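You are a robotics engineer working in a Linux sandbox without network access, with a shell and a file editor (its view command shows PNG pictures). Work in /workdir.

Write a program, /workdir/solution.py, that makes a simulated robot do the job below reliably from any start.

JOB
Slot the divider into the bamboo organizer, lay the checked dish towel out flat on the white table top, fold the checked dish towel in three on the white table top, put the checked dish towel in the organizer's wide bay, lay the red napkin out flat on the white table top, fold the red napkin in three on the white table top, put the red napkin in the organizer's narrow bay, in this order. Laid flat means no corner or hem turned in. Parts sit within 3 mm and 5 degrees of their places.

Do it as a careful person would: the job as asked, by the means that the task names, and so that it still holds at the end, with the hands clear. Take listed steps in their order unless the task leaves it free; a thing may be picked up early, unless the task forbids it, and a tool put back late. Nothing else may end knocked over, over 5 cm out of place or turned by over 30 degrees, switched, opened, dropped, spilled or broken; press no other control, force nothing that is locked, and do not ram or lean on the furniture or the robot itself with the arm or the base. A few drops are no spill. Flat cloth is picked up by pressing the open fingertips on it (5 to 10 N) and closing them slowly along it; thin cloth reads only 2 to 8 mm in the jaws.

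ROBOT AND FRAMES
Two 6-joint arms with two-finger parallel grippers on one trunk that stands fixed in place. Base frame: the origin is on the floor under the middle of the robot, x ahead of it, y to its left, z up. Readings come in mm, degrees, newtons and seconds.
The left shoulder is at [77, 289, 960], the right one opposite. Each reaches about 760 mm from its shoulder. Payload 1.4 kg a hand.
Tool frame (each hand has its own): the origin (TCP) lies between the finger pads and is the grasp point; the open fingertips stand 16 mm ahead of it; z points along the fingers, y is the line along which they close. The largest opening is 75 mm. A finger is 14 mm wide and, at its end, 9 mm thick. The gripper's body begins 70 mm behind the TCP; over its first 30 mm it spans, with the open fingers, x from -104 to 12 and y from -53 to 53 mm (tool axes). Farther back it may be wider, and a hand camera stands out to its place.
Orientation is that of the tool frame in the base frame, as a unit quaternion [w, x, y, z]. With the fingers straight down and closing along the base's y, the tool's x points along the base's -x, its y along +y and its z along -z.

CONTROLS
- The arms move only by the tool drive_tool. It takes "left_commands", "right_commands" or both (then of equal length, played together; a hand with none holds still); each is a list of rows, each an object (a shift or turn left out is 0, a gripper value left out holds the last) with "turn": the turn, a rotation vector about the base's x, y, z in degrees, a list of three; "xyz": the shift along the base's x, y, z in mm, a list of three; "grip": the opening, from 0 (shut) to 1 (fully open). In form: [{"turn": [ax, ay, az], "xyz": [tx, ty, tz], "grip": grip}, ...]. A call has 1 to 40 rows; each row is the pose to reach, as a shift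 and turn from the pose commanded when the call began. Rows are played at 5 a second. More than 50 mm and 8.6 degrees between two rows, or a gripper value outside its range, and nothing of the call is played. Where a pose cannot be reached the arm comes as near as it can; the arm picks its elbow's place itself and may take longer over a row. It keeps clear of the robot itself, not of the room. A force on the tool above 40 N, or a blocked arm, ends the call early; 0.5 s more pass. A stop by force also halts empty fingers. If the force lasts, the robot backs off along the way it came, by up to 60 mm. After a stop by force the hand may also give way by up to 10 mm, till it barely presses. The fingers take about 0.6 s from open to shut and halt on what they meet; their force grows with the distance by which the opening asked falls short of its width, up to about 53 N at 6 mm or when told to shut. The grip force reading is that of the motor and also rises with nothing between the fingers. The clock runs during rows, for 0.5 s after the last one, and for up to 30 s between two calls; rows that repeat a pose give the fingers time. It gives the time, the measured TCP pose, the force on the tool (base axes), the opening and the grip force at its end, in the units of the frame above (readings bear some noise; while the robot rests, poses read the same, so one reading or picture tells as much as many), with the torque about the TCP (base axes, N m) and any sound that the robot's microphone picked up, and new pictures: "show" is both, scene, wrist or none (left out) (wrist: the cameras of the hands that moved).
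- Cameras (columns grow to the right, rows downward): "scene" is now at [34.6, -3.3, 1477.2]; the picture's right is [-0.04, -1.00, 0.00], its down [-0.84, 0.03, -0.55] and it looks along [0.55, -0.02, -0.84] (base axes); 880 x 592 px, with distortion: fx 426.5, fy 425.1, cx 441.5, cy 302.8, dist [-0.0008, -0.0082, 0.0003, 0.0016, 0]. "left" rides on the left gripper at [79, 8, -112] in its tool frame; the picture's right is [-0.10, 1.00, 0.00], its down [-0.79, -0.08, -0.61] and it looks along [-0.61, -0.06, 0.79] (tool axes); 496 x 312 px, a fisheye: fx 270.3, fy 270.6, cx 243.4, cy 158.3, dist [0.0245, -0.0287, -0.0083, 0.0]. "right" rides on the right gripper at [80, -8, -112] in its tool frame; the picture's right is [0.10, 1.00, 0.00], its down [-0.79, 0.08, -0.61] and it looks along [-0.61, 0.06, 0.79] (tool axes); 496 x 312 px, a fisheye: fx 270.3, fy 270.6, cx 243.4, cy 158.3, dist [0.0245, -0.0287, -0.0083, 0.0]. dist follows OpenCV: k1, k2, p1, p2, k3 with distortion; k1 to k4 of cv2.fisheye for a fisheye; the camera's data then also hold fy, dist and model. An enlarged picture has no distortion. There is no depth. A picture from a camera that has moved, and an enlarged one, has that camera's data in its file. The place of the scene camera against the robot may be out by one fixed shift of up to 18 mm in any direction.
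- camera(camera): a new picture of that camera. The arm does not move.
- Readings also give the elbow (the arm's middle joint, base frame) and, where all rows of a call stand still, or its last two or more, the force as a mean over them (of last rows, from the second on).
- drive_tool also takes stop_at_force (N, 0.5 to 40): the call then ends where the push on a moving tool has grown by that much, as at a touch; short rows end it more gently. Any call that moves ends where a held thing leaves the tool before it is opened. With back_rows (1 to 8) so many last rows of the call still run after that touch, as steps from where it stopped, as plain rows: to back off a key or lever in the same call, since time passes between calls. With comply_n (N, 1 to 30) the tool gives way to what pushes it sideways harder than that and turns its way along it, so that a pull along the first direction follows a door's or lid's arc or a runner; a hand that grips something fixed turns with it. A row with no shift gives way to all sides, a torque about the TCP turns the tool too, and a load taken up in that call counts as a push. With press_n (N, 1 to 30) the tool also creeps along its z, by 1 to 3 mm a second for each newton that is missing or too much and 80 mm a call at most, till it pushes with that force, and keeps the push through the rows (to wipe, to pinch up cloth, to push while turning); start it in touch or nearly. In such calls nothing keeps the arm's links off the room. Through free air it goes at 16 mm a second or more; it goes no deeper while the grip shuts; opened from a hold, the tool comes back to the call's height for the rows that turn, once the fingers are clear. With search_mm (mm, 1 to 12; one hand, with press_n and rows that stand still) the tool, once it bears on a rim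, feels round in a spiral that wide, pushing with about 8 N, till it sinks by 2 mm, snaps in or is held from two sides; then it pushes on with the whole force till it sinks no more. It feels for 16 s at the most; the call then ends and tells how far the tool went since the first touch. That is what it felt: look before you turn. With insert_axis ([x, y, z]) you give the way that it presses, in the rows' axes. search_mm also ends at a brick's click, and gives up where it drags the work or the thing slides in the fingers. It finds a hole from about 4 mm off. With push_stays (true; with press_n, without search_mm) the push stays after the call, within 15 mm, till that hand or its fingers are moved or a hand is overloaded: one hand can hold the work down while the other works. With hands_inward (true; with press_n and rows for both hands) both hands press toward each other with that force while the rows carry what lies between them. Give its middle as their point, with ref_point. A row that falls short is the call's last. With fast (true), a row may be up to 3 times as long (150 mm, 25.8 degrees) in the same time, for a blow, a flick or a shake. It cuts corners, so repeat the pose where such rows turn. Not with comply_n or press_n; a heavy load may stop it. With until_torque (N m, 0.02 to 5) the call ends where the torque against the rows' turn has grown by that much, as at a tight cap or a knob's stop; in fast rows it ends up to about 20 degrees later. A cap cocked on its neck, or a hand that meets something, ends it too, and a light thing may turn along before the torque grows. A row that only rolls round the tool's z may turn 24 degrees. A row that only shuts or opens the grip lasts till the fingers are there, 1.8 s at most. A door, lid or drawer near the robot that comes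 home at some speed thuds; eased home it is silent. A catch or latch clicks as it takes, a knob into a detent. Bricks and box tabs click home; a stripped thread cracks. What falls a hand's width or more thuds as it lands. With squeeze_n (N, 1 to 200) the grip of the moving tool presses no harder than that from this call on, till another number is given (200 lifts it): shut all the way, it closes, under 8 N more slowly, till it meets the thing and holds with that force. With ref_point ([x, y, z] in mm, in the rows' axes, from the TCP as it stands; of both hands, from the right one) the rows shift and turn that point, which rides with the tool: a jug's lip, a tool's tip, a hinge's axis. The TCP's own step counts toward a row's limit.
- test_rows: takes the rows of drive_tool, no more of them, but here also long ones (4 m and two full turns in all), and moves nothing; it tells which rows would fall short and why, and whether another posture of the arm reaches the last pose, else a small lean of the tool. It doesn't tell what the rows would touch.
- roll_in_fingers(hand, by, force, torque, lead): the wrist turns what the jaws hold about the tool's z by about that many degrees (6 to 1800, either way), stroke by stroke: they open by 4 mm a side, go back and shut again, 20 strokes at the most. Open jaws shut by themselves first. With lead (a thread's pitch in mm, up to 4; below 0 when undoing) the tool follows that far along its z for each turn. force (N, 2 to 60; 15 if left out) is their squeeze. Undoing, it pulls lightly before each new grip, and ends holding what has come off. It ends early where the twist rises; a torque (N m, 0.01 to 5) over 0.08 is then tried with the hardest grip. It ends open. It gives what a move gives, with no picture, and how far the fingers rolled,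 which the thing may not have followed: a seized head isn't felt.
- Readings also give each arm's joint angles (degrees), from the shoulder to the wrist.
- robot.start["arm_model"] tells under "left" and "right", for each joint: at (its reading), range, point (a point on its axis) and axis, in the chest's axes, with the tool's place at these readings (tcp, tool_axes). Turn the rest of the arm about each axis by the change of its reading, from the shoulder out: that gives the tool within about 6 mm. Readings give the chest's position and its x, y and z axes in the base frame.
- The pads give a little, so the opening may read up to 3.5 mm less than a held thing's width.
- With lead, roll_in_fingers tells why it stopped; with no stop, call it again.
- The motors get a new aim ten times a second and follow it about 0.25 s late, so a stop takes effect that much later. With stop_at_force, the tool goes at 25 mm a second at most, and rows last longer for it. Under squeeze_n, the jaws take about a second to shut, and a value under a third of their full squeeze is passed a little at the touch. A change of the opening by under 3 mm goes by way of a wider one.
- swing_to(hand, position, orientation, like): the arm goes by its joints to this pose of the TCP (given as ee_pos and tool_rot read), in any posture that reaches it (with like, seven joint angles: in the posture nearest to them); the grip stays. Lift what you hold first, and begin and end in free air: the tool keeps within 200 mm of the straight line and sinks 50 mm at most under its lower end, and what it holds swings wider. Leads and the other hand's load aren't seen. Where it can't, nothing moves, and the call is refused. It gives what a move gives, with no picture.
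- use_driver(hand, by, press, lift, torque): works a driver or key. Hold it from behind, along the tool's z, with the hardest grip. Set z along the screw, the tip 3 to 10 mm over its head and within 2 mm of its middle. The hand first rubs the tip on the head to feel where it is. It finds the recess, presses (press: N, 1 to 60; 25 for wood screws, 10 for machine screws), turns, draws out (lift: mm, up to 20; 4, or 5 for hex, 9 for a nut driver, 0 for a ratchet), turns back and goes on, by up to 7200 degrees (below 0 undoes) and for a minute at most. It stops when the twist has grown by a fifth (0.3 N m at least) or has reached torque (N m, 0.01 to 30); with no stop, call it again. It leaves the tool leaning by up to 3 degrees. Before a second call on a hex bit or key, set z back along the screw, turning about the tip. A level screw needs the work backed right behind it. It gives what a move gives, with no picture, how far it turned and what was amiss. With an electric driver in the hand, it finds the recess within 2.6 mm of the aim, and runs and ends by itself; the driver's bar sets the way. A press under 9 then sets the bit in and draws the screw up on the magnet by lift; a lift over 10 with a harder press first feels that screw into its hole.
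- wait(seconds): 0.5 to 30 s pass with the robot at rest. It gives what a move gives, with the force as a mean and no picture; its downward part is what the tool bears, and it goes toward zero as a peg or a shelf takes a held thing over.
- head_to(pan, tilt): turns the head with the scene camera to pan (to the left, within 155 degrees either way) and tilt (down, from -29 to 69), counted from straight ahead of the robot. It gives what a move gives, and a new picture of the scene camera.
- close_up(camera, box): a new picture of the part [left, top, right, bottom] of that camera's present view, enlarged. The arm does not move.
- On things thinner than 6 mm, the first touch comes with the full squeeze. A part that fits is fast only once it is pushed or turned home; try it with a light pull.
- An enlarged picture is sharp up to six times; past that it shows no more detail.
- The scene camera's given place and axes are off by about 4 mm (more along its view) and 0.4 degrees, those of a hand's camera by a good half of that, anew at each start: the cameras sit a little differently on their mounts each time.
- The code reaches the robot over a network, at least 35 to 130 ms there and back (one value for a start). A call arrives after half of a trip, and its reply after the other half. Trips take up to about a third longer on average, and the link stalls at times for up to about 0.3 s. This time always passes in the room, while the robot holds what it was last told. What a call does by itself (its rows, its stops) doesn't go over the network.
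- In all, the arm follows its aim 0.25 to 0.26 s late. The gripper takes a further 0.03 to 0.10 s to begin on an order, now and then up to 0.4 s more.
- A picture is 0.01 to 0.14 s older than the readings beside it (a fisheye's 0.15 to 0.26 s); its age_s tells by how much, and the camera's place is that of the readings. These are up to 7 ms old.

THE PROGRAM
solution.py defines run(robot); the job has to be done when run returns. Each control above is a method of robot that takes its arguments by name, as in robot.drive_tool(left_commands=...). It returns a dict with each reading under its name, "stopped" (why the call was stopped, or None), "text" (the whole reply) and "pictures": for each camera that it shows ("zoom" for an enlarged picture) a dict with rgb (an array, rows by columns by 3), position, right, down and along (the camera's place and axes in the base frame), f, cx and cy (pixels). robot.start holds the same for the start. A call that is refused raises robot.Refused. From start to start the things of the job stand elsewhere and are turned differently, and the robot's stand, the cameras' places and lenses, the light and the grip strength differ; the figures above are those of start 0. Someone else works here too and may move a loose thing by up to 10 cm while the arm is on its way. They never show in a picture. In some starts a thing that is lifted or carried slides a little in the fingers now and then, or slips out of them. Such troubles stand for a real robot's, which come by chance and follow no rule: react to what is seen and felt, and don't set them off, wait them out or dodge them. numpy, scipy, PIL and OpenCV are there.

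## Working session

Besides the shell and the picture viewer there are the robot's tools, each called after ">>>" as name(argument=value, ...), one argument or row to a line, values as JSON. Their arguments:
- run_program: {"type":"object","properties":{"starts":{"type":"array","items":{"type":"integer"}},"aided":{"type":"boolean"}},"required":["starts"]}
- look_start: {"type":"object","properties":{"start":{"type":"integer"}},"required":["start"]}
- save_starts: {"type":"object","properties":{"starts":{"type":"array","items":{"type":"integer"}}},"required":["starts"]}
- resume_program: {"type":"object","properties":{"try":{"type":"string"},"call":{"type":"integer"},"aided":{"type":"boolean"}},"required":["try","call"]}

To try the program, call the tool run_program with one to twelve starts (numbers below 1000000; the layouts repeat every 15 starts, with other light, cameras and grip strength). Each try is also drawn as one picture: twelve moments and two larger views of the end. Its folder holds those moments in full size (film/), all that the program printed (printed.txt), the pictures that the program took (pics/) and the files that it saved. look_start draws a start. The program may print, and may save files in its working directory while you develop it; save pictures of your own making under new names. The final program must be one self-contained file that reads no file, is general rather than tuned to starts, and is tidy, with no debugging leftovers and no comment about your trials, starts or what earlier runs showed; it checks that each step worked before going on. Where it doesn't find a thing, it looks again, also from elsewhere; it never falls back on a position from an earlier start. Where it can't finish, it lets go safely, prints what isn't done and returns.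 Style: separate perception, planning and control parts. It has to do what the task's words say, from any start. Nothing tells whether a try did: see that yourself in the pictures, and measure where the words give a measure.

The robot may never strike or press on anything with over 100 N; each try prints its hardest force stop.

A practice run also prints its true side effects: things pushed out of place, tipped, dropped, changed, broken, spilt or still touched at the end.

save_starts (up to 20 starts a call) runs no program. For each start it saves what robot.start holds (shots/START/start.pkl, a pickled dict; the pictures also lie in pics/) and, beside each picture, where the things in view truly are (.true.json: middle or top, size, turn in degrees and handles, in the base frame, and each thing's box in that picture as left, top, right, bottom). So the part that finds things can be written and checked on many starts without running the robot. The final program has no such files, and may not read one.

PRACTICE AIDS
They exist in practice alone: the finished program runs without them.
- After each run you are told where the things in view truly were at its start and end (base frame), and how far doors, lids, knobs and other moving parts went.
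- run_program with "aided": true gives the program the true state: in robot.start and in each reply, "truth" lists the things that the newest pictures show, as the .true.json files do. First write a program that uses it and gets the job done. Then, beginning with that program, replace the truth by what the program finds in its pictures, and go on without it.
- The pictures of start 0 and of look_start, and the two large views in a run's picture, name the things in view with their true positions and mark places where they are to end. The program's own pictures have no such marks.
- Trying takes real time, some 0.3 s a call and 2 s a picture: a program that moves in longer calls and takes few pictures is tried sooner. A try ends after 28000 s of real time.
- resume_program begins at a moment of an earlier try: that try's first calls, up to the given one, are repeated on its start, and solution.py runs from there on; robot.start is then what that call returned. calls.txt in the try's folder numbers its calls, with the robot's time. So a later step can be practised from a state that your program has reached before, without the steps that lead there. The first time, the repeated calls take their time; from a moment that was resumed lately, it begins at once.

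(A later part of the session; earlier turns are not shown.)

```bash
cd /workdir && cat src/c_plan.py
```

```text
# ---------------------------------------------------------------------------------------------
# Planning
# ---------------------------------------------------------------------------------------------

JOINT_MARGIN = 10.0
SLIDE_INSET, STRETCH, HEEL = 15.5, 4.5, 5.0
PLEAT_WIDTH, PLEAT_INSET = 56.0, 13.0
SCOOP_WIDTH, SCOOP_INSET = 70.0, 25.0


def leant_apart(ways, gap=22.0):
    """The waypoints with each hand leant to its own side just as far as the arms need to pass each other."""
    def leant(poses, lean):
        return {hand: pose.turned([1, 0, 0], -SIDE[hand] * lean) for hand, pose in poses.items()}

    if len(ways) < 2:
        return ways
    steps = [dict(zip(ways, poses)) for poses in zip(*ways.values())]
    leans = [next((lean for lean in range(0, 24, 3) if arm_gap(
        {hand: within_reach(hand, pose) for hand, pose in leant(poses, lean).items()}) > gap), 24) for poses in steps]
    steps = [leant(poses, lean) for poses, lean in zip(steps, ndimage.maximum_filter1d(leans, 3))]
    return {hand: [poses[hand] for poses in steps] for hand in ways}


def exits(poses):
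    """Ways up from these poses and out to the hands' own sides, the plainest first."""
    for rise, aside in product((80.0, 35.0), (0.0, 90.0)):
        ways = {}
        for hand, pose in poses.items():
            top = pose.shifted(UP * rise)
            out = at_height(heading(azimuth(hand, pose.tip) + 90 * SIDE[hand]), 0.3) * aside
            ways[hand] = [top, top.shifted(out)]
        yield leant_apart(ways)


def clearance(pose, opening, obstacles):
    return min([box.distance(hand_points(pose, opening)).min() for box in obstacles], default=99.0)


def home_sheet(cloth, organizer, rest, front):
    """Where a cloth is to lie flat: beside the organizer, between the table's front edge and the divider's rest."""
    near = np.clip(rest.corners()[:, 0].min() - 18 - cloth.width, front + 8, front + 25)
    middle = organizer.corners()[:, 1].max() + 41 + TOWEL.length / 2 + (TOWEL.length - cloth.length) / 4
    return Sheet(np.array([near + cloth.width / 2, middle]), 0.0, cloth.width, cloth.length)


def slide_way(hand, places, level, obstacles):
    """The hand's poses with its fingertips at these places, for as far as it can follow them."""
    def fits(pose):
        return (joint_room(hand, pose) >= JOINT_MARGIN and pose.rot[2, 2] < -np.cos(np.radians(37))
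                and clearance(pose, 0, obstacles) > 5)

    def pose_at(place, twist):
        pose = within_reach(hand, Pose(at_height(place, level), pointing(azimuth(hand, place) + twist, 12)), JOINT_MARGIN + 2)
        return pose.shifted(at_height(HEEL * unit(pose.rot[:2, 2]), 0))

    return max((list(takewhile(fits, (pose_at(place, twist) for place in places))) for twist in (0, 45, -45, 90, -90)), key=len)


def side_by_side(ways):
    """The ways brought to one length and leant apart; None where the arms cannot follow them together."""
    count = max(len(way) for way in ways.values())
    ways = leant_apart({hand: way + way[-1:] * (count - len(way)) for hand, way in ways.items()}, 30)
    apart = len(ways) == 1 or all(arm_gap(dict(zip(ways, poses))) > 25 for poses in zip(*ways.values()))
    return ways if apart and all(joint_room(hand, pose) > JOINT_MARGIN / 2 for hand in ways for pose in ways[hand]) else None


def spans(corners):
    return norm(corners[:, None] - corners)


def disorder(corners, goal):
    """How far four corners are from lying spread out at those of the goal."""
    return np.clip(spans(goal) - spans(corners), 0, None).sum() / 2 + 0.4 * norm(corners - goal).sum()


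def dragged(corners, shifts, goal):
    """Where the corners come to lie when some are shifted and draw the others after them."""
    corners, lengths = corners.copy(), spans(goal)
    for _ in range(8):
        for i, shift in shifts.items():
            corners[i] += shift / 8
        for i, j in permutations(range(4), 2):
            if i not in shifts and norm(corners[i] - corners[j]) > lengths[i, j]:
                corners[i] = corners[j] + unit(corners[i] - corners[j]) * lengths[i, j]
    return corners


def plan_slides(sighting, home, level, obstacles, front, tried):
    """The ways on which fingertips draw one or two corners home so as to spread the cloth most, or None.

    `tried` counts how often each choice of corners has been used in vain.
    """
    outward = [unit(ahead * home.ahead + across * home.across) for ahead, across in Sheet.SIGNS]
    corners = [sighting.corner_toward(way) for way in outward]
    points, goal, ways = np.array([corner.point for corner in corners]), home.corners(), {}
    for hand, i in product(SIDE, range(4)):
        start = sighting.inset(corners[i].point, -corners[i].outward, SLIDE_INSET)
        end = goal[i] + np.sqrt(2) * (STRETCH - SLIDE_INSET) * outward[i]
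        if start[0] > front + 8:
            ways[hand, i] = slide_way(hand, np.linspace(start, end, 11), level, obstacles)

    def worth(keys):
        shifts = {i: (goal[i] - points[i]) * (len(ways[hand, i]) - 1) / 10 for hand, i in keys}
        doubt = sum(max(corners[i].flaw - 1.2, 0) * min(norm(shift), 100) / 2 for i, shift in shifts.items())
        strain = np.mean([norm(ways[key][0].tip - FOOT[key[0]]) for key in keys]) / 150
        return (4 * len(keys) - disorder(dragged(points, shifts, goal), goal) - doubt - strain
                - 15 * tried[frozenset(shifts)])

    singles = [key for key in ways if ways[key]]
    pairs = [(a, b) for a, b in combinations(singles, 2) if a[0] != b[0] and norm(points[a[1]] - points[b[1]]) > 100]
    for keys in sorted([(key,) for key in singles] + pairs, key=worth, reverse=True):
        chosen = side_by_side({key[0]: ways[key] for key in keys})
        if chosen:
            tried[frozenset(i for _, i in keys)] += 1
            return chosen
    return None


def plan_edge_hang(sighting, level, obstacles, front, depth):
    """Ways on which fingertips push the cloth's near part this far over the table's edge and draw it back, or None."""
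    sheet, ways = sighting.sheet, {}
    for hand, side in SIDE.items():
        start = sighting.inset(sheet.point(depth - sheet.depth / 2, side * sheet.span / 2), -side * sheet.across, 20)
        start -= 15 * side * sheet.across
        out = np.linspace(start, [front + 18, start[1]], 6)
        way = slide_way(hand, out, level, obstacles)
        if len(way) < len(out):
            return None
        ways[hand] = way + way[-2::-1]
    return side_by_side(ways)


@dataclass
class Pinch:
    """Open fingertips come down about `spot` and close along `inward`; with `scoop`, the inner one stands still."""
    hand: str
    spot: np.ndarray
    inward: np.ndarray
    yaw: float
    pitch: float
    width: float = PLEAT_WIDTH
    scoop: bool = False
    cost: float = 0.0

    def pose(self, height, roll=0.0):
        """The hand over the spot; a positive roll lowers the inner fingertip."""
        return Pose(at_height(self.spot, height), pointing(self.yaw, self.pitch, -roll * np.sign(
            heading(self.yaw + 90) @ self.inward)))


def pinch_options(hand, spot, facing, level, obstacles, slant=30.0, best_pitch=28.0, inward=None, **shape):
    """The ways in which a hand that faces about this bearing can pinch at a spot, the easiest first."""
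    options = []
    for skew, pitch in product(np.arange(-slant, slant + 1, 15.0), np.arange(2.0, 38.5, 6.0)):
        closing = heading(facing + skew + 90)
        closing *= 1 if inward is None else np.sign(closing @ inward)
        pinch = Pinch(hand, np.asarray(spot, float), closing, facing + skew, pitch, **shape)
        pose = pinch.pose(level)
        if min(joint_room(hand, pose), joint_room(hand, pinch.pose(level + 25))) < JOINT_MARGIN or stand_room(pose) < 6:
            continue
        room = clearance(pose, pinch.width, obstacles)
        if room > 3:
            pinch.cost = (skew / 25) ** 2 + ((pitch - best_pitch) / 25) ** 2 + max(12 - room, 0) / 12
            options.append(pinch)
    return sorted(options, key=lambda pinch: pinch.cost)


def best_pair(options, level):
    """One pinch for each hand, such that the arms keep well apart; gives the cost and the pinches."""
    balls = {hand: [arm_balls(hand, pinch.pose(level + 10)) for pinch in options[hand]] for hand in SIDE}
    best = np.inf, None
    for (left, left_balls), (right, right_balls) in product(*(zip(options[hand], balls[hand]) for hand in SIDE)):
        if left.cost + right.cost < best[0]:
            gap = gap_between(left_balls, right_balls)
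            cost = left.cost + right.cost + (max(45 - gap, 0) / 18) ** 2
            if gap > 18 and cost < best[0]:
                best = cost, {"left": left, "right": right}
    return best


def plan_hem_pull(sighting, side, home, level, obstacles):
    """A pinch at the middle of the hem on this side, and the way on which it lifts that and draws it home; or None."""
    sheet = sighting.sheet
    outward = side[0] * sheet.ahead + side[1] * sheet.across
    spot = sighting.inset(sheet.point(side[0] * sheet.depth / 2, side[1] * sheet.span / 2), -outward, PLEAT_INSET + 3)
    place = home.point(side[0] * (home.depth / 2 - PLEAT_INSET), side[1] * (home.span / 2 - PLEAT_INSET))
    for pinch in sorted((pinch for hand, way in product(SIDE, (0, 180)) for pinch in pinch_options(
            hand, spot, bearing(outward) + way, level, obstacles, 15, inward=leftward(outward))), key=lambda pinch: pinch.cost):
        way = [pinch.pose(level + up).shifted(at_height(share * (place - spot), 0)) for share, up in ((0.25, 80), (0.9, 45), (1, 8))]
        if joint_room(pinch.hand, way[-1]) > JOINT_MARGIN and clearance(way[-1], pinch.width, obstacles) > 3:
            return pinch, way
    return None


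def plan_crease_hold(sighting, level, obstacles):
    """Pinches at both ends of the crease a third of the way in from the cloth's left hem, or None."""
    sheet = sighting.sheet
    spots = [sighting.inset(sheet.point(end * sheet.depth / 2, sheet.span / 6), -end * sheet.ahead, PLEAT_INSET) for end in (-1, 1)]
    pairs = [best_pair({hand: pinch_options(hand, spot, sheet.yaw, level, obstacles) for hand, spot in zip(SIDE, order)}, level)
             for order in permutations(spots)]
    return min(pairs, key=lambda pair: pair[0])[1]


def fold_arc(panel):
    """Places (to the left, up) through which the held crease goes over onto the right hem, laying three layers."""
    free = panel - PLEAT_WIDTH / 2
    return [(-12.0, 30.0), (-0.68 * free, free + 3), (-free - 2, free + 13), (-1.5 * free, free + 2),
            (-1.9 * free, 0.2 * free + 24), (-2 * free - 2, 15.0)]


def carrying(pinches, way, places, level):
    """The hands' ways with the cloth taut between them, through places (along `way`, up) counted from the pinches."""
    middle = np.mean([pinch.spot for pinch in pinches.values()], axis=0)
    return leant_apart({hand: [pinch.pose(level + up).shifted(at_height(along * way + 2 * unit(pinch.spot - middle), 0))
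                               for along, up in places] for hand, pinch in pinches.items()})


def plan_scoop(sighting, level, obstacles, front):
    """A pinch of the right hand that takes all layers at the folded strip's near end."""
    sheet = sighting.sheet
    spot = sighting.inset(sheet.point(-sheet.depth / 2, 0), sheet.ahead, 0) + SCOOP_INSET * sheet.ahead
    spot[0] = max(spot[0], front + 2 + SCOOP_WIDTH / 2)
    options = pinch_options("right", spot, sheet.yaw + 90, level, obstacles, 0, 18, sheet.ahead, width=SCOOP_WIDTH, scoop=True)
    return options[0] if options else None


def stowing_ways(start, sheet, bay, level):
    """Lift the strip by its near end, turn it round in front of the bay, and draw it in over the near wall."""
    hanging = sheet.depth - 45

    def over_bay(ahead, height):
        return Pose(at_height(bay.point(ahead, 0), level + height), pointing(bay.yaw - 90))

    rising = [Pose(start.tip + at_height(ahead * sheet.ahead - aside * sheet.across, height), pointing(sheet.yaw + 90, 10))
              for ahead, aside, height in ((40, 0, 0.45 * hanging), (140, 30, hanging + 85))]
    front = over_bay(-bay.depth / 2 - 40, hanging + 85)
    turning = [rising[-1].toward(front, 0.5), front, over_bay(-bay.depth / 2 - 40, 0.6 * hanging + 45)]
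    turning[0] = Pose(turning[0].tip + [25, 0, 0], pointing(bay.yaw))
    end = sheet.depth / 2 - 60
    return rising, turning, [over_bay(-85, 80), over_bay(end - 6, 22), over_bay(end, 14)]


@dataclass
class DividerGrasp:
    """The open hand at the divider's top edge, the shut hand, and the divider as it then stands."""
    open_pose: Pose
    shut_pose: Pose
    divider: Box


def plan_divider_grasp(divider):
    """Grip the top edge near its middle; where the arm must lean across the divider, this tips toward the hand."""
    along = divider.rot[:, 0] * np.sign(divider.rot[1, 0])
    away, yaw = np.cross(along, UP), bearing(along)
    leans = [turn(-along, lean) for lean in range(0, 58, 2)]
    best = np.inf, None
    for pitch, offset in product((28.0, 20.0), (0.0, 12.0, 24.0)):
        rot, top = pointing(yaw, pitch), divider.point([0, 0, DIVIDER_SIZE[2] / 2]) - along * offset
        hinge = top - away * REST_SIZE[1] / 2 - UP * (DIVIDER_SIZE[2] + REST_FLOOR)
        opened = [Pose(top - lean @ (13 * UP + 10 * (lean @ away)[2] * away), lean @ rot) for lean in leans]
        shut = [Pose(hinge + lean @ (top - 23 * UP - hinge), lean @ rot) for lean in leans]
        first, second = (next((i for i, pose in enumerate(poses) if joint_room("right", pose) > 5), np.inf)
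                         for poses in (opened, shut))
        if first + second + offset / 10 < best[0]:
            tipped = Box(hinge + leans[second] @ (divider.centre - hinge), leans[second] @ turn(UP, yaw), DIVIDER_SIZE)
            best = first + second + offset / 10, DividerGrasp(opened[first], shut[second], tipped)
    return best[1]


def leading_end(seat, gap, depth, tilt=3.0):
    """The tilted divider with its near, lower corner `gap` from the near wall and `depth` under the rim."""
    corner = DIVIDER_SIZE * [-0.5, 0, -0.5]
    return seat.moved([gap + ORGANIZER_WALL - ORGANIZER_SIZE[0] / 2, 0, corner[2] + RIM - depth], pitch=-tilt).moved(-corner)


class Carried:
    """A box in a hand."""

    def __init__(self, pose, box):
        self.offset, self.rot, self.size = (box.centre - pose.tip) @ pose.rot, pose.rot.T @ box.rot, box.size

    def box(self, pose):
        return Box(pose.tip + pose.rot @ self.offset, pose.rot @ self.rot, self.size)

    def pose(self, box):
        rot = box.rot @ self.rot.T
        return Pose(box.centre - rot @ self.offset, rot)
```

```bash
cd /workdir && cat src/d_ctl.py src/e_look.py
```

```text
# ---------------------------------------------------------------------------------------------
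# Control
# ---------------------------------------------------------------------------------------------

FAST, CARRY, SLOW = 210.0, 120.0, 40.0
PRESS_GIVE = 1.8
ROWS_PER_SECOND, ROWS_PER_CALL, ROW_TURN = 5.0, 40, 7.5
PARKED = {hand: Pose(np.array([250.0, 400.0 * side, 1005.0]), pointing(25 * side, 5)) for hand, side in SIDE.items()}


class Arms:
    """Both arms, moved in true poses and kept clear of each other."""

    def __init__(self, robot):
        self.robot = robot
        self.state = dict(robot.start)
        self.settled = True
        self.errors = {hand: ArmErrors(hand) for hand in SIDE}

    def call(self, control, **arguments):
        try:
            reply = getattr(self.robot, control)(**arguments)
        except self.robot.Refused as refusal:
            raise Setback(f"{control} was refused: {refusal}") from refusal
        self.state.update(reply)
        self.settled = control == "wait" or (self.settled and control != "drive_tool")
        return reply

    def reading(self, hand):
        w, x, y, z = self.state[hand + "_tool_rot"]
        rot = Rotation.from_quat([x, y, z, w]).as_matrix()
        return Pose(np.array(self.state[hand + "_ee_pos"]) + FINGER_REACH * rot[:, 2], rot)

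    def pose(self, hand):
        return self.errors[hand].correct(self.reading(hand))

    def force(self, hand):
        return np.array(self.state[hand + "_wrist_force"], float)

    def opening(self, hand):
        return self.state[hand + "_opening"]

    def hand_picture(self, hand):
        """A picture from the hand's camera, taken once the hand is at rest."""
        if not self.settled:
            self.call("wait", seconds=0.8)
        data = self.call("camera", camera=hand)["pictures"][hand]
        return Picture(data).remount(self.reading(hand), self.pose(hand), self.errors[hand].camera)

    def aim(self, hand, pose):
        """The reading at which the hand truly stands at the pose, leant if reaching needs it."""
        return within_reach(hand, self.errors[hand].correct(pose, -1), 4.0)

    def play(self, rows, grips=None, **options):
        """Drive through read poses, one a row; gives why it stopped early, or None.

        `grips` gives a hand one opening (mm), or one for each row.
        """
        count, first, origins = len(next(iter(rows.values()))), 0, None
        while first < count:
            origins, last, commands = origins or {hand: self.reading(hand) for hand in rows}, first + ROWS_PER_CALL, {}
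            for hand, poses in rows.items():
                lines = [{"xyz": (pose.tcp - origins[hand].tcp).tolist(),
                          "turn": turn_between(origins[hand].rot, pose.rot).tolist()} for pose in poses[first:last]]
                if grips and hand in grips:
                    for line, width in zip(lines, np.broadcast_to(grips[hand], count)[first:]):
                        line["grip"] = float(width / FULL_OPENING)
                commands[hand + "_commands"] = lines
            reply = self.call("drive_tool", **commands, **options)
            if reply["stopped"]:
                return reply["stopped"]
            short = re.search(r"as far as the arm can: row (\d+)", reply["text"])
            first = first + int(short.group(1)) if short else min(last, count)
            origins = None if short else {hand: poses[first - 1] for hand, poses in rows.items()}
        return None

    def route(self, ways, speed):
        """Rows through the waypoints, at these speeds (mm/s) for the legs, eased in and out."""
        here = {hand: self.pose(hand) for hand in ways}
        track, clock = [{hand: self.reading(hand) for hand in ways}], [0.0]
        legs = len(next(iter(ways.values())))
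        for leg, leg_speed in enumerate(np.broadcast_to(speed, legs)):
            goal = {hand: ways[hand][leg] for hand in ways}
            parts = 1 + int(max(max(norm(goal[h].tip - here[h].tip) / 25, norm(turn_between(here[h].rot, goal[h].rot)) / 8)
                                for h in ways))
            for part in range(1, parts + 1):
                last, step = track[-1], {h: self.aim(h, here[h].toward(goal[h], part / parts)) for h in ways}
                clock.append(clock[-1] + 1e-3 + max(
                    max(norm(step[h].tcp - last[h].tcp) * ROWS_PER_SECOND / leg_speed,
                        norm(turn_between(last[h].rot, step[h].rot)) / ROW_TURN) for h in ways))
                track.append(step)
            here = goal
        count, paces = 0, np.zeros(0)
        while paces.sum() < clock[-1]:
            count += 1
            paces = np.minimum(1.0, 0.45 * np.minimum(np.arange(count) + 1, count - np.arange(count)))
        marks = np.interp(np.cumsum(paces) * clock[-1] / paces.sum(), clock, np.arange(len(clock)))
        firsts = np.minimum(marks.astype(int), len(track) - 2)
        return {h: [track[i][h].toward(track[i + 1][h], mark - i) for i, mark in zip(firsts, marks)] for h in ways}

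    def keeps_apart(self, rows):
        standing = {hand: self.pose(hand) for hand in SIDE}
        least = min(3.0, arm_gap(standing) - 5)
        return all(arm_gap({**standing, **{h: self.errors[h].correct(pose) for h, pose in zip(rows, poses)}}) > least
                   for poses in zip(*rows.values()))

    def move(self, ways, speed=FAST, grips=None, hold=0, **options):
        """Move hands through lists of true poses; a Setback if they would meet or do not arrive."""
        rows = {hand: poses + poses[-1:] * hold for hand, poses in self.route(ways, speed).items()}
        if not self.keeps_apart(rows):
            raise Setback("the arms would come too near each other")
        stopped = self.play(rows, grips, **options)
        if stopped and "left the tool" in stopped:
            raise Setback("the held thing slipped out")
        if stopped:
            raise Setback(stopped)
        if max(norm(self.reading(hand).tip - rows[hand][-1].tip) for hand in rows) > 50:
            raise Setback("a hand did not arrive")

    def shift(self, shifts, speed=SLOW, **options):
        self.move({hand: [self.pose(hand).shifted(shift)] for hand, shift in shifts.items()}, speed, **options)

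    def stand(self, hands, rows, grips=None, **options):
        return self.play({hand: [self.reading(hand)] * rows for hand in hands}, grips, **options)

    def get_there(self, hands, choice, speed, **options):
        """Move along the first ways in `choice(hands)` on which the arms keep apart; else one hand after the other."""
        for group in [hands] + [[hand] for hand in hands if len(hands) > 1]:
            ways = next((ways for ways in choice(group) if self.keeps_apart(self.route(ways, speed))), None)
            if ways:
                self.move(ways, speed, **options)
                if group != hands:
                    self.get_there([OTHER[group[0]]], choice, speed, **options)
                return
        raise Setback("the arms find no way past each other")

    def approach(self, goals, grips):
        """Come down on these poses from above."""
        def choice(hands):
            return ({hand: ways[hand][::-1] + [goals[hand]] for hand in hands} for ways in exits({h: goals[h] for h in hands}))

        self.get_there(list(goals), choice, [FAST, CARRY, CARRY], grips=grips, hold=1)

    def park(self):
        """Rise and draw back out of the scene camera's view."""
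        def choice(hands):
            poses = {hand: self.pose(hand) for hand in hands}
            high = all(pose.tip[2] > PARKED[hand].tip[2] - 100 for hand, pose in poses.items())
            return ({hand: ways[hand] + [PARKED[hand]] for hand in hands}
                    for ways in [{hand: [pose, pose] for hand, pose in poses.items()}] * high + list(exits(poses)))

        away = [hand for hand in SIDE if norm(self.pose(hand).tip - PARKED[hand].tip) > 40]
        if away:
            self.get_there(away, choice, [CARRY, FAST, FAST])

    def touch_down(self, hands, press):
        """Let the fingertips sink till they bear on what is below them with about `press` newtons."""
        for _ in range(5):
            before = {hand: self.reading(hand).tip[2] for hand in hands}
            self.press({hand: [self.reading(hand)] * 4 for hand in hands}, press)
            if all(before[h] - self.reading(h).tip[2] < 2 or self.force(h)[2] > max(0.8 * press, 5) for h in hands):
                return
        raise Setback("the fingers meet nothing below them")

    def press(self, rows, press, grips=None):
        """Play rows while the fingertips keep pressing down."""
        stopped = self.play(rows, grips, press_n=press, insert_axis=[0, 0, -1])
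        if stopped and "left the tool" not in stopped:
            raise Setback(stopped)

    def slide(self, ways, press, speed=80.0):
        """Draw the fingertips, which rest at the ways' beginnings, along them with a light push."""
        offsets = {hand: self.pose(hand).tip - way[0].tip for hand, way in ways.items()}
        rows = self.route({hand: [pose.shifted(offsets[hand]) for pose in way[1:]] for hand, way in ways.items()}, speed)
        self.press({hand: poses + poses[-1:] * 2 for hand, poses in rows.items()}, press)
        self.shift({hand: UP * 18 for hand in ways}, 60)

    def work_fingers(self, pinches, shares, press):
        """Open or shut the pressing fingers through these shares of their pinch's width."""
        rows = {}
        for hand, pinch in pinches.items():
            widths = pinch.width * np.asarray(shares)
            travel = pinch.scoop * (self.opening(hand) - widths) / 2 + 0.3 * np.arange(len(widths))
            rows[hand] = [self.reading(hand).shifted(at_height(pinch.inward * step, 0)) for step in travel]
        self.press(rows, press, {hand: pinch.width * np.asarray(shares) for hand, pinch in pinches.items()})

    def gather(self, pinches, press):
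        """Shut the open fingertips slowly along the cloth that they press on, and lift a little."""
        self.work_fingers(pinches, (0.8, 0.6, 0.4, 0.2, 0, 0), press)
        self.play(self.route({hand: [self.pose(hand).shifted(UP * 12)] for hand in pinches}, 30))

    def smooth_out(self, pinches, press=6.0):
        """Let go by undoing the pinch, which presses the gathered cloth flat again."""
        self.touch_down(pinches, press)
        self.work_fingers(pinches, (0.2, 0.4, 0.6, 0.8, 1, 1, 1), press)
        self.shift({hand: UP * 25 for hand in pinches}, 60)


# ---------------------------------------------------------------------------------------------
# Looking about
# ---------------------------------------------------------------------------------------------

class Station:
    """The robot at its table: it looks, and keeps what it has found."""
    GAZES = ((0.0, 56.0), (-25.0, 54.0), (25.0, 54.0), (0.0, 44.0))

    def __init__(self, robot):
        self.arms = Arms(robot)
        self.gaze = self.scene = self.organizer = self.rest = self.front = self.slot = None
        self.level = TABLE_HEIGHT

    @property
    def obstacles(self):
        return [box for box in (self.organizer, self.rest) if box]

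    def overview(self):
        self.scene = Picture(self.arms.call("camera", camera="scene")["pictures"]["scene"])
        return self.scene

    def close_up(self, points, margin=10):
        pixels, size = self.scene.project(np.array(points, float)), np.array(self.scene.rgb.shape[1::-1])
        box = np.r_[np.clip(pixels.min(0) - margin, 0, size - 20), np.clip(pixels.max(0) + margin, 20, size)]
        return Picture(self.arms.call("close_up", camera="scene", box=[int(v) for v in box])["pictures"]["zoom"])

    def whole_view(self):
        return TopView(self.scene, (200, -650), (950, 600), self.level, 3.0)

    def search(self, find, *what):
        """Take the hands out of the view and find a thing; where it is not found, look again with the head turned."""
        self.arms.park()
        for gaze in self.GAZES:
            if gaze != self.gaze:
                self.arms.call("head_to", pan=gaze[0], tilt=gaze[1])
                self.gaze = gaze
            self.overview()
            try:
                return find(*what)
            except Setback:
                if gaze == self.GAZES[-1]:
                    raise

    def find_organizer(self):
        """Fit the organizer where it last stood, else wherever a wooden patch of its size shows."""
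        guesses = [[*box.centre[:2], box.yaw] for box in [self.organizer] if box]
        for centre, sides, yaw in wood_patches(self.whole_view(), self.scene.origin, 45):
            if norm(sides - ORGANIZER_SIZE[:2] - 20) < 70:
                guesses.append([*centre, wrap(yaw, 90)])
        for x, y, yaw in guesses:
            picture = self.close_up(Box.standing([x, y], self.level, yaw, ORGANIZER_SIZE + 20).corners())
            values, agreeing = fit_boxes(picture, lambda v: [Box.standing(v[:2], v[3], v[2], ORGANIZER_SIZE)],
                                         [x, y, yaw, self.level], [20, 20, 5, 0.01 if self.organizer else 15], 30)
            if agreeing > 600:
                self.organizer, self.level = Box.standing(values[:2], values[3], values[2], ORGANIZER_SIZE), values[3]
                return picture
        raise Setback("the organizer is not in view")

    def survey(self):
        """Find the organizer, the side of its slot and the table's front edge."""
        picture = self.find_organizer()
        self.slot = slot_side(picture, self.organizer)
        self.front = front_edge(self.whole_view())

    def loose_wood(self):
        return wood_patches(self.whole_view(), self.scene.origin, 6, self.organizer)

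    def find_divider(self):
        """The divider and the rest in which it stands."""
        for centre, sides, yaw in self.loose_wood():
            if 200 < sides[0] < 360 and 25 < sides[1] < 110:
                guess = [*centre, yaw, 0]
                picture = self.close_up(divider_in_rest(guess, self.level)[0].corners(), 20)
                values, agreeing = fit_boxes(picture, lambda v: divider_in_rest(v, self.level), guess, [20, 20, 5, 20], 25)
                if agreeing > 380:
                    return divider_in_rest(values, self.level)
        raise Setback("the divider is not in view")

    def find_rest(self):
        """Note where the empty rest stands, if it shows."""
        for centre, sides, yaw in self.loose_wood():
            if norm(sides - REST_SIZE[:2] - 12) < 30:
                picture = self.close_up(Box.standing(centre, self.level, yaw, REST_SIZE + 30).corners())
                values, agreeing = fit_boxes(picture, lambda v: [Box.standing(v[:2], self.level, v[2], REST_SIZE)],
                                             [*centre, yaw], [10, 10, 5], 15)
                if agreeing > 150:
                    self.rest = Box.standing(values[:2], self.level, values[2], REST_SIZE)

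    def measure_divider(self, guess, gate):
        self.overview()
        return fit_divider(self.close_up(guess.corners(), 15 + gate // 2), guess, gate)

    def seat(self):
        """The divider as it stands in the slot."""
        height = ORGANIZER_FLOOR + (DIVIDER_SIZE[2] - ORGANIZER_SIZE[2]) / 2
        return Box(self.organizer.point([0, self.slot * SLOT_OFFSET, height]), self.organizer.rot, DIVIDER_SIZE)

    def bay(self, cloth):
        """The floor of the bay that the cloth belongs in."""
        side = -self.slot if cloth.wide_bay else self.slot
        wall = side * (ORGANIZER_SIZE[1] / 2 - ORGANIZER_WALL)
        divider = self.slot * SLOT_OFFSET + side * DIVIDER_SIZE[1] / 2
        return Sheet(self.organizer.point([0, (wall + divider) / 2, 0])[:2], self.organizer.yaw,
                     ORGANIZER_SIZE[0] - 2 * ORGANIZER_WALL, abs(wall - divider))

    def home(self, cloth):
        return home_sheet(cloth, self.organizer, self.rest, self.front)

    def find_cloth(self, cloth, height=1.0):
        """The cloth's outline, taken to lie this high over the table."""
        view = TopView(self.scene, (200, -650), (950, 600), self.level + height, 3.0)
        lines = view.outlines(view.cloth_mask(cloth), 1500)
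        if not lines:
            raise Setback(f"the {cloth.name} is not in view")
        points = np.vstack([line for line in lines if norm(line.mean(0) - lines[0].mean(0)) < cloth.length])
        low, high = points.min(0) - 35, points.max(0) + 35
        self.picture = self.close_up([[x, y, self.level + height] for x in (low[0], high[0]) for y in (low[1], high[1])], 0)
        view = TopView(self.picture, low, high, self.level + height)
        lines = view.outlines(view.cloth_mask(cloth), 1500)
        if not lines:
            raise Setback(f"the {cloth.name} is not clear in the picture")
        return Sighting(cloth, view, lines[0])

    def free_spot(self, wish):
        """The bare place on the table nearest to `wish`."""
        view = self.whole_view()
        bare = view.seen & (np.abs(view.warm) < 0.2) & (view.light > -0.7)
        places = view.points[view.morph(view.morph(bare, cv2.MORPH_CLOSE, 3), cv2.MORPH_ERODE, 36)][:, :2]
        if not len(places):
            raise Setback("there is no bare place on the table")
        return places[np.argmin(norm(places - wish))]
```

```bash
cd /workdir && cat src/f_div.py src/g_cloth.py dev/dbg.py dev/y2.py dev/y6.py
```

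```text
# ---------------------------------------------------------------------------------------------
# The job: getting ready and slotting the divider
# ---------------------------------------------------------------------------------------------

def calibrate(station, hand):
    """Learn an arm's errors from its camera's views of the organizer and a touch on the table."""
    arms, views = station.arms, []
    errors = arms.errors[hand] = ArmErrors(hand)
    station.search(station.find_organizer)
    centre, spot = station.organizer.centre, station.free_spot([360, 130 * SIDE[hand] + 50])
    if norm(centre - FOOT[hand]) < 600:
        stands = [(-155, 0, 250, 0, 8), (-35, 0, 160, 0, 0), (-90, 110, 170, -25, 0), (-10, 220, 130, -75, 0)]
    else:
        stands = [(-130, 340, 170, -60, 20), (0, 320, 130, -85, 20), (-5, 220, 130, -70, 30), (-90, 200, 190, -55, 35)]
    for x, y, height, yaw, pitch in stands:
        tip = at_height(centre[:2] + [x, y], station.level + height)
        arms.move({hand: [Pose(tip, pointing(yaw, pitch))]}, grips={hand: 0}, hold=1)
        views.append((arms.reading(hand), arms.hand_picture(hand)))
    errors.camera = np.median([camera_slip(picture, pose) for pose, picture in views], axis=0)
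    for pose, picture in views:
        picture.remount(pose, pose, errors.camera)
    fit_arm_errors(errors, views, [], station.organizer)
    down = Pose(at_height(spot, station.level), pointing(azimuth(hand, spot)))
    arms.move({hand: [down.shifted(UP * 130), down.shifted(UP * 22)]}, [FAST, CARRY])
    arms.touch_down([hand], 7)
    fit_arm_errors(errors, views, [arms.reading(hand)], station.organizer)
    arms.shift({hand: UP * 15})


def take_divider(station):
    """Grip the divider's top edge and lift it out of its rest; gives it as carried."""
    arms = station.arms
    divider, station.rest = station.search(station.find_divider)
    grasp = plan_divider_grasp(divider)
    if grasp is None:
        raise Setback("the divider is out of reach")
    back = -grasp.open_pose.rot[:, 2]
    hover = grasp.open_pose.shifted(25 * (back + UP))
    arms.move({"right": [hover.shifted(70 * UP + 40 * back), hover]}, [FAST, CARRY], {"right": 46}, hold=2)
    for _ in range(2):
        arms.move({"right": [grasp.open_pose]}, SLOW, hold=1)
    closing = [arms.aim("right", grasp.open_pose.toward(grasp.shut_pose, share)) for share in np.arange(1, 7) / 6]
    arms.play({"right": closing}, {"right": [42, 38, 34, 30, 26, 22]})
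    held, upward = grasp.shut_pose, grasp.divider.rot[:, 2]
    for _ in range(4):
        arms.move({"right": [held]}, SLOW, hold=2)
        arms.stand(["right"], 5, {"right": [17, 12, 6, 0, 0]})
        log('closed', arms.opening("right"), (arms.pose("right").tip - held.tip) @ grasp.divider.rot)
        if arms.opening("right") > 11:
            held = held.shifted(5 * upward)
        elif arms.opening("right") > 4 and (arms.pose("right").tip - held.tip) @ upward < 4:
            break
        arms.stand(["right"], 2, {"right": 22})
    else:
        raise Setback("the fingers do not shut well on the divider")
    arms.move({"right": [held.shifted(UP * 30), held.shifted(UP * 100)]}, [25, CARRY])
    if not 4 < arms.opening("right") < 11:
        raise Setback("the divider is not in the hand")
    return Carried(held, grasp.divider)


def bring(arms, carried, boxes, speed, hold=0):
    arms.move({"right": [carried.pose(box) for box in boxes]}, speed, hold=hold)


def true_up(station, carried):
    """Level the carried divider on the organizer's floor, then look how it sits in the hand over the slot."""
    arms, seat = station.arms, station.seat()
    slantwise = seat.moved([0, -station.slot * SLOT_OFFSET, 0], yaw=40)
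    bring(arms, carried, [slantwise.moved(UP * height) for height in (110, 12)], CARRY, hold=1)
    arms.touch_down(["right"], 6)
    touching = arms.pose("right").shifted(UP * PRESS_GIVE)
    carried = Carried(touching, slantwise.moved(slantwise.offset(carried.box(touching)) * [1, 1, 0]))
    bring(arms, carried, [slantwise.moved(UP * (RIM + 25))], CARRY)
    bring(arms, carried, [seat.moved(UP * (RIM + height)) for height in (20, 12)], [CARRY, SLOW], hold=2)
    arms.call("wait", seconds=0.5)
    expected = carried.box(arms.pose("right"))
    seen, agreeing = station.measure_divider(expected, 20)
    if agreeing < 100:
        raise Setback("the divider is not seen in the hand")
    return Carried(arms.pose("right"), expected.moved(expected.offset(seen) * [1, 0.3, 0] + [1.5, 0, 0]))


def ease_in(station, carried):
    """Lead the divider's near end into the slot, then let the far end follow; tells whether it reached the floor."""
    arms, seat = station.arms, station.seat()
    for _ in range(2):
        bring(arms, carried, [leading_end(seat, 13, -6.5)], SLOW, hold=1)
    bring(arms, carried, [leading_end(seat, 1, 5.5), leading_end(seat, -5, 8)], 15, hold=2)
    ahead = seat.offset(carried.box(arms.pose("right")))[0]
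    bring(arms, carried, [seat.moved([ahead + 0.5, 0, RIM - 12], pitch=-1), seat.moved([ahead + 1, 0, 8])], 20)
    for press in (6, 11, 16):
        arms.touch_down(["right"], press)
        offset = seat.offset(carried.box(arms.pose("right")))
        if offset[2] < 0.5:
            return abs(offset[1]) < 4.5
    return False


def slot_divider(station):
    """Take the divider from its rest and seat it in the organizer's slot."""
    arms, carried = station.arms, take_divider(station)
    for _ in range(4):
        carried = true_up(station, carried)
        if ease_in(station, carried):
            break
        arms.shift({"right": UP * (RIM + 30)}, 25)
    else:
        raise Setback("the divider does not go into the slot")
    arms.stand(["right"], 2, {"right": 30})
    arms.shift({"right": UP * 50}, 80)
    station.search(station.find_organizer)
    station.find_rest()


# ---------------------------------------------------------------------------------------------
# The job: flattening, folding and stowing a cloth
# ---------------------------------------------------------------------------------------------

def set_down(station, goals, press):
    """Lower the fingertips from just above these poses till they press on the cloth."""
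    station.arms.move({hand: [goal.shifted(UP * height) for height in (12, 6)] for hand, goal in goals.items()}, [60, SLOW])
    station.arms.touch_down(goals, press)


def land(station, sighting, goals, grips, press, thickness=1.0):
    """Set fingertips on the cloth, see through the hands' cameras where they truly are, and mend that."""
    arms = station.arms
    for hand in goals:
        arms.errors[hand].trim[:] = 0
    arms.approach({hand: goal.shifted(UP * 22) for hand, goal in goals.items()}, grips)
    set_down(station, goals, press)
    for hand in goals:
        pose, trim = arms.pose(hand), arms.errors[hand].trim
        sunk = station.level + thickness / 2 + 7 * abs(pose.rot[2, 0]) - pose.tip[2]
        trim[2] = np.clip(sunk, -8, 8)
        shift, likeness = match_views(sighting, arms.hand_picture(hand), arms.pose(hand), arms.opening(hand),
                                      station.level + thickness)
        log('match', hand, shift, likeness, 'z', sunk, 'off', pose.tip[:2] - shift - goals[hand].tip[:2])
        if likeness < 0.45:
            raise Setback(f"the {sighting.cloth.name} is not where it was seen")
        if likeness > 0.75 and sunk > -12:
            trim[:2] = -shift
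    astray = {hand: goal for hand, goal in goals.items() if norm((arms.pose(hand).tip - goal.tip)[:2]) > 4}
    if astray:
        arms.shift({hand: UP * 14 for hand in astray}, 60)
        set_down(station, astray, press)
        log('again', {hand: (arms.pose(hand).tip - goal.tip)[:2] for hand, goal in astray.items()})


def slide_cloth(station, sighting, ways, press=3.5):
    """Take the cloth along the table under the shut fingertips."""
    if ways is None:
        raise Setback(f"the {sighting.cloth.name} is out of reach")
    log('slide', {hand: (way[0].tip[:2] - D['off'][:2], way[len(way) // 2 if way[0] is way[-1] else -1].tip[:2] - D['off'][:2]) for hand, way in ways.items()})
    land(station, sighting, {hand: way[0] for hand, way in ways.items()}, dict.fromkeys(ways, 0), press)
    station.arms.slide(ways, press)


def pinch_up(station, sighting, pinches, thickness=1.0, least=0.45):
    """Pinch the cloth with each hand; a hand that holds less than `least` lets go and tries again."""
    arms = station.arms
    for attempt, (roll, press) in enumerate(((0, 7), (-1.5, 9), (1.5, 9), (0, 12))):
        goals = {hand: pinch.pose(station.level + thickness / 2, roll - pinch.scoop) for hand, pinch in pinches.items()}
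        press += thickness / 4
        if attempt:
            set_down(station, goals, press)
        else:
            land(station, sighting, goals, {hand: pinch.width for hand, pinch in pinches.items()}, press, thickness)
        arms.gather(pinches, press)
        log('pinched', {hand: arms.opening(hand) for hand in pinches})
        pinches = {hand: pinch for hand, pinch in pinches.items() if arms.opening(hand) < least}
        if not pinches:
            return
        arms.smooth_out(pinches)
    raise Setback(f"the fingers do not get hold of the {sighting.cloth.name}")


def pull_hem(station, sighting, side):
    """Lift a hem by its middle and draw it out to its place, which opens the folds behind it."""
    plan = plan_hem_pull(sighting, side, station.home(sighting.cloth), station.level, station.obstacles)
    if plan is None:
        raise Setback(f"the hem of the {sighting.cloth.name} is out of reach")
    pinch, way = plan
    log('pull', side, pinch.hand, pinch.spot - D['off'][:2], pinch.yaw, pinch.pitch)
    pinch_up(station, sighting, {pinch.hand: pinch})
    station.arms.move({pinch.hand: way}, 80)
    station.arms.smooth_out({pinch.hand: pinch})


def flatten(station, cloth):
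    """Draw the corners out till the cloth lies flat in its place; gives it as last seen.

    Where that gains nothing, its near part is let hang over the table's edge, so that what is turned in falls open.
    """
    tried, best, idle, remedies = Counter(), 0.0, 0, 0
    for attempt in range(16):
        sighting, home = station.search(station.find_cloth, cloth), station.home(cloth)
        slack, placed = sighting.slack(), norm(sighting.sheet.corners() - home.corners()).max() < 25
        if slack < 5.5 + attempt / 4 and placed:
            return sighting
        idle = 0 if sighting.cover > best + 0.015 else idle + 1
        best = max(best, sighting.cover)
        if not idle:
            tried.clear()
        if slack > 10 and (idle > 1 or (idle and placed)):
            log('edge')
            slide_cloth(station, sighting, plan_edge_hang(sighting, station.level, station.obstacles, station.front,
                                                          (95, 125)[remedies % 2]))
            best, remedies = 0.0, remedies + 1
        else:
            slide_cloth(station, sighting, plan_slides(sighting, home, station.level, station.obstacles, station.front, tried))
    raise Setback(f"the {cloth.name} does not lie flat")


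def fold_in_three(station, sighting):
    """Lift the flat cloth by the crease after its left third and lay that on the right hem."""
    arms, sheet = station.arms, sighting.sheet
    pinches = plan_crease_hold(sighting, station.level, station.obstacles)
    if pinches is None:
        raise Setback(f"the hands cannot reach both ends of the {sighting.cloth.name}'s crease")
    log('fold', {h: (p.spot - D['off'][:2], round(p.yaw), p.pitch) for h, p in pinches.items()})
    pinch_up(station, sighting, pinches)
    arc = fold_arc(sheet.span / 3)
    arms.move(carrying(pinches, sheet.across, arc[:3], station.level), 70, hold=1)
    arms.move(carrying(pinches, sheet.across, arc[3:], station.level), 70, hold=1)
    arms.stand(SIDE, 2, dict.fromkeys(SIDE, 20))
    arms.move(carrying(pinches, sheet.across, arc[-1] + np.array([(-30, 0), (-34, 35)]), station.level), 60)


def stow(station, sighting):
    """Take the folded strip by its near end and lay it into its bay."""
    arms, bay = station.arms, station.bay(sighting.cloth)
    pinch = plan_scoop(sighting, station.level, station.obstacles, station.front)
    if pinch is None:
        raise Setback(f"the folded {sighting.cloth.name} is out of reach")
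    pinch_up(station, sighting, {"right": pinch}, thickness=8, least=4.5)
    rising, turning, laying = stowing_ways(arms.pose("right"), sighting.sheet, bay, station.level)
    arms.move({"right": rising}, 100, hold=2)
    zoom(station, 'hang', (300, -300), (700, 200))
    arms.move({"right": turning}, 100, hold=3)
    zoom(station, 'over', (300, -480), (700, -150))
    arms.move({"right": laying}, 80)
    arms.smooth_out({"right": replace(pinch, inward=-bay.ahead, width=52)})
    arms.shift({"right": UP * 40}, 60)


# ---- dev hooks
import os,time,pickle,traceback
from PIL import Image
np.set_printoptions(precision=1,suppress=True,linewidth=220)
START=int(re.search(r'start(\d+)',os.getcwd()).group(1)) if re.search(r'start(\d+)',os.getcwd()) else 0
D=dict(n=0,t=0,t0=time.time(),k=0,truth={},off=np.zeros(3))
def log(*a):
    with open('log.txt','a') as f: print(f"[{D['n']} t={D['t']:.0f}]",*[round(float(x),2) if isinstance(x,(float,np.floating)) else str(x).replace("array","").replace("np.float64","") for x in a],file=f)
_call=Arms.call
def call(self,control,**a):
    r=_call(self,control,**a); D['n']+=1; D['t']=self.state['time']; D['arms']=self
    for t in r.get('truth',[]) or []: D['truth'][t['name']]=t
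    if control=='drive_tool':
        for l in r['text'].split('\n'):
            if not any(k in l for k in ('time:','_ee_pos','_tool_rot','wrist_force','ft_torque','_opening','finger_force','joint angles','_elbow','chest','head pan','mean force','joints allow','stops so far','truth','picture','as was asked')): log('   !',l[:170])
    return r
Arms.call=call
_si=Setback.__init__
def _init(self,*a): Exception.__init__(self,*a); log('SETBACK',*a)
Setback.__init__=_init
def truth(name):
    for k,t in D['truth'].items():
        if name in k: return t
def save(tag,im):
    D['k']+=1; Image.fromarray(np.ascontiguousarray(im)).save(f"d{D['k']:03d}_{D['n']}_{tag}.jpg",quality=88)
def top_rgb(pic,v):
    px=pic.project(v.points).astype(np.float32); return cv2.remap(pic.rgb,px[...,0],px[...,1],cv2.INTER_LINEAR).astype(np.uint8)[::-1,::-1].copy()
def draw(pic,s,marks=()):
    v=s.view; im=top_rgb(pic,v); H,W=im.shape[:2]; P=lambda p:(int(round(W-1-(p[1]-v.low[1]))),int(round(H-1-(p[0]-v.low[0]))))
    for p in s.line[::4]: cv2.circle(im,P(p),0,(0,255,0),-1)
    for c in s.corners:
        cv2.circle(im,P(c.point),3,(255,0,255),1); cv2.putText(im,f'{c.flaw:.1f}',P(c.point+c.outward*14+[0,10]),0,0.4,(255,0,0),1)
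    return im
def over(pic,boxes,tag):
    im=pic.rgb.astype(np.uint8).copy()
    for b in boxes:
        c=b.corners()
        for i,j in Box.EDGES:
            for p in pic.project(np.linspace(c[i],c[j],2+int(norm(c[i]-c[j])/6))): cv2.circle(im,(int(round(p[0])),int(round(p[1]))),0,(0,255,0),-1)
    save(tag,im)
_find=Station.find_cloth
def find_cloth(self,cloth,*a):
    s=_find(self,cloth,*a); save('look'+cloth.name[0],draw(self.picture,s)); t=truth(cloth.name); h=s.sheet; o=D['off'][:2]
    log('look',cloth.name[:3],'cover',s.cover,'c',h.centre-o,np.array([h.depth,h.span]),'yaw',h.yaw,'slack',s.slack(),'fold',s.fold_error(),'| true',*([np.array(t['corners']).astype(int).tolist(),t['top_z']] if t else [])); return s
Station.find_cloth=find_cloth
_survey=Station.survey
def survey(self):
    _survey(self); t=truth('bamboo org'); D['off']=self.organizer.centre-(t['centre'] if t else [485,-322,762])-[0,0,0.5]; log('survey',D['off'],self.slot,self.front-D['off'][0])
Station.survey=survey
_fd=fit_divider
def fit_divider(picture,guess,gate):
    b,ag=_fd(picture,guess,gate); over(picture,[b],'div'); t=truth('divider') or {}
    log('divider fit',(b.centre-guess.centre),ag,'meas',b.centre-D['off'],b.yaw,np.degrees(b.rot[2,0]),'true',t.get('centre'),t.get('yaw'),t.get('foot_top_z')); return b,ag
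_fa=fit_arm_errors
def fit_arm_errors(e,v,t,o):
    _fa(e,v,t,o)
    if t: log('cal',e.hand,e.values)
def tlog(S,tag):
    S.overview(); log(tag,*[(np.array(t['centre'],int),int(t['yaw']),t['tilt'],np.array(t['foot_top_z'],int)) for t in (truth('divider'),truth('slotted') if tag[:4] in 'open clos lift' else truth('bamboo org')) if t],S.arms.force('right'),S.arms.opening('right'))
def snap(arms,hand,tag):
    save(tag+hand[0],arms.call('camera',camera=hand)['pictures'][hand]['rgb'][20:230,90:400])
def zoom(S,tag,lo=(300,-150),hi=(620,280)):
    S.overview(); save(tag,S.close_up([[x+D['off'][0],y+D['off'][1],S.level] for x in (lo[0],hi[0]) for y in (lo[1],hi[1])]).rgb.astype(np.uint8)[::2,::2])
def guarded(f):
    def run(robot):
        try: f(robot)
        except Exception: log(traceback.format_exc()[-900:]); print('EXC')
        log('end real',time.time()-D['t0'])
    return run
def keep(S,name='state'):
    pickle.dump(dict(n=D['n'],off=D['off'],plain={k:getattr(S,k) for k in('gaze','level','front','slot')},boxes={k:vars(getattr(S,k)) for k in('organizer','rest') if getattr(S,k)},err={h:vars(e) for h,e in S.arms.errors.items()}),open(name+'.pkl','wb')); log('keep',name)
def restore(robot,f):
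    S=Station(robot); d=pickle.load(open(f,'rb')); vars(S).update(d['plain']); vars(S).update({k:Box(**v) for k,v in d['boxes'].items()}); D['off']=d['off']
    for h,e in d['err'].items(): vars(S.arms.errors[h]).update(e)
    return S
def variant():
    import fcntl
    with open('/workdir/dev/queue.txt','r+') as f:
        fcntl.flock(f,fcntl.LOCK_EX); L=f.read().strip().split('\n'); f.seek(0); f.truncate(); f.write('\n'.join(L[1:]))
    log(L[0]); return eval('dict('+L[0]+')')
@guarded
def run(robot):
    S=Station(robot); A=S.arms; S.search(S.survey); calibrate(S,'right'); slot_divider(S); tlog(S,'slotted'); calibrate(S,'left'); keep(S,'s0')
    for cloth in (TOWEL,NAPKIN):
        seen=flatten(S,cloth); keep(S,'flat'+cloth.name[0]); fold_in_three(S,seen); seen=S.search(S.find_cloth,cloth,6); keep(S,'fold'+cloth.name[0])
        stow(S,seen); A.park(); zoom(S,'done',(320,-480),(680,-160)); log(truth(cloth.name)); keep(S,'in'+cloth.name[0])
def ready(robot):
    S=Station(robot); S.search(S.survey); calibrate(S,'right'); calibrate(S,'left'); d,S.rest=S.search(S.find_divider); return S
@guarded
def run(robot):
    S=ready(robot); A=S.arms; keep(S,'s0')
    for cloth in (TOWEL,NAPKIN):
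        seen=flatten(S,cloth); keep(S,'flat'+cloth.name[0]); fold_in_three(S,seen); seen=S.search(S.find_cloth,cloth,6); keep(S,'fold'+cloth.name[0])
        stow(S,seen); A.park(); zoom(S,'done',(320,-480),(680,-160)); log(truth(cloth.name)); keep(S,'in'+cloth.name[0])
```

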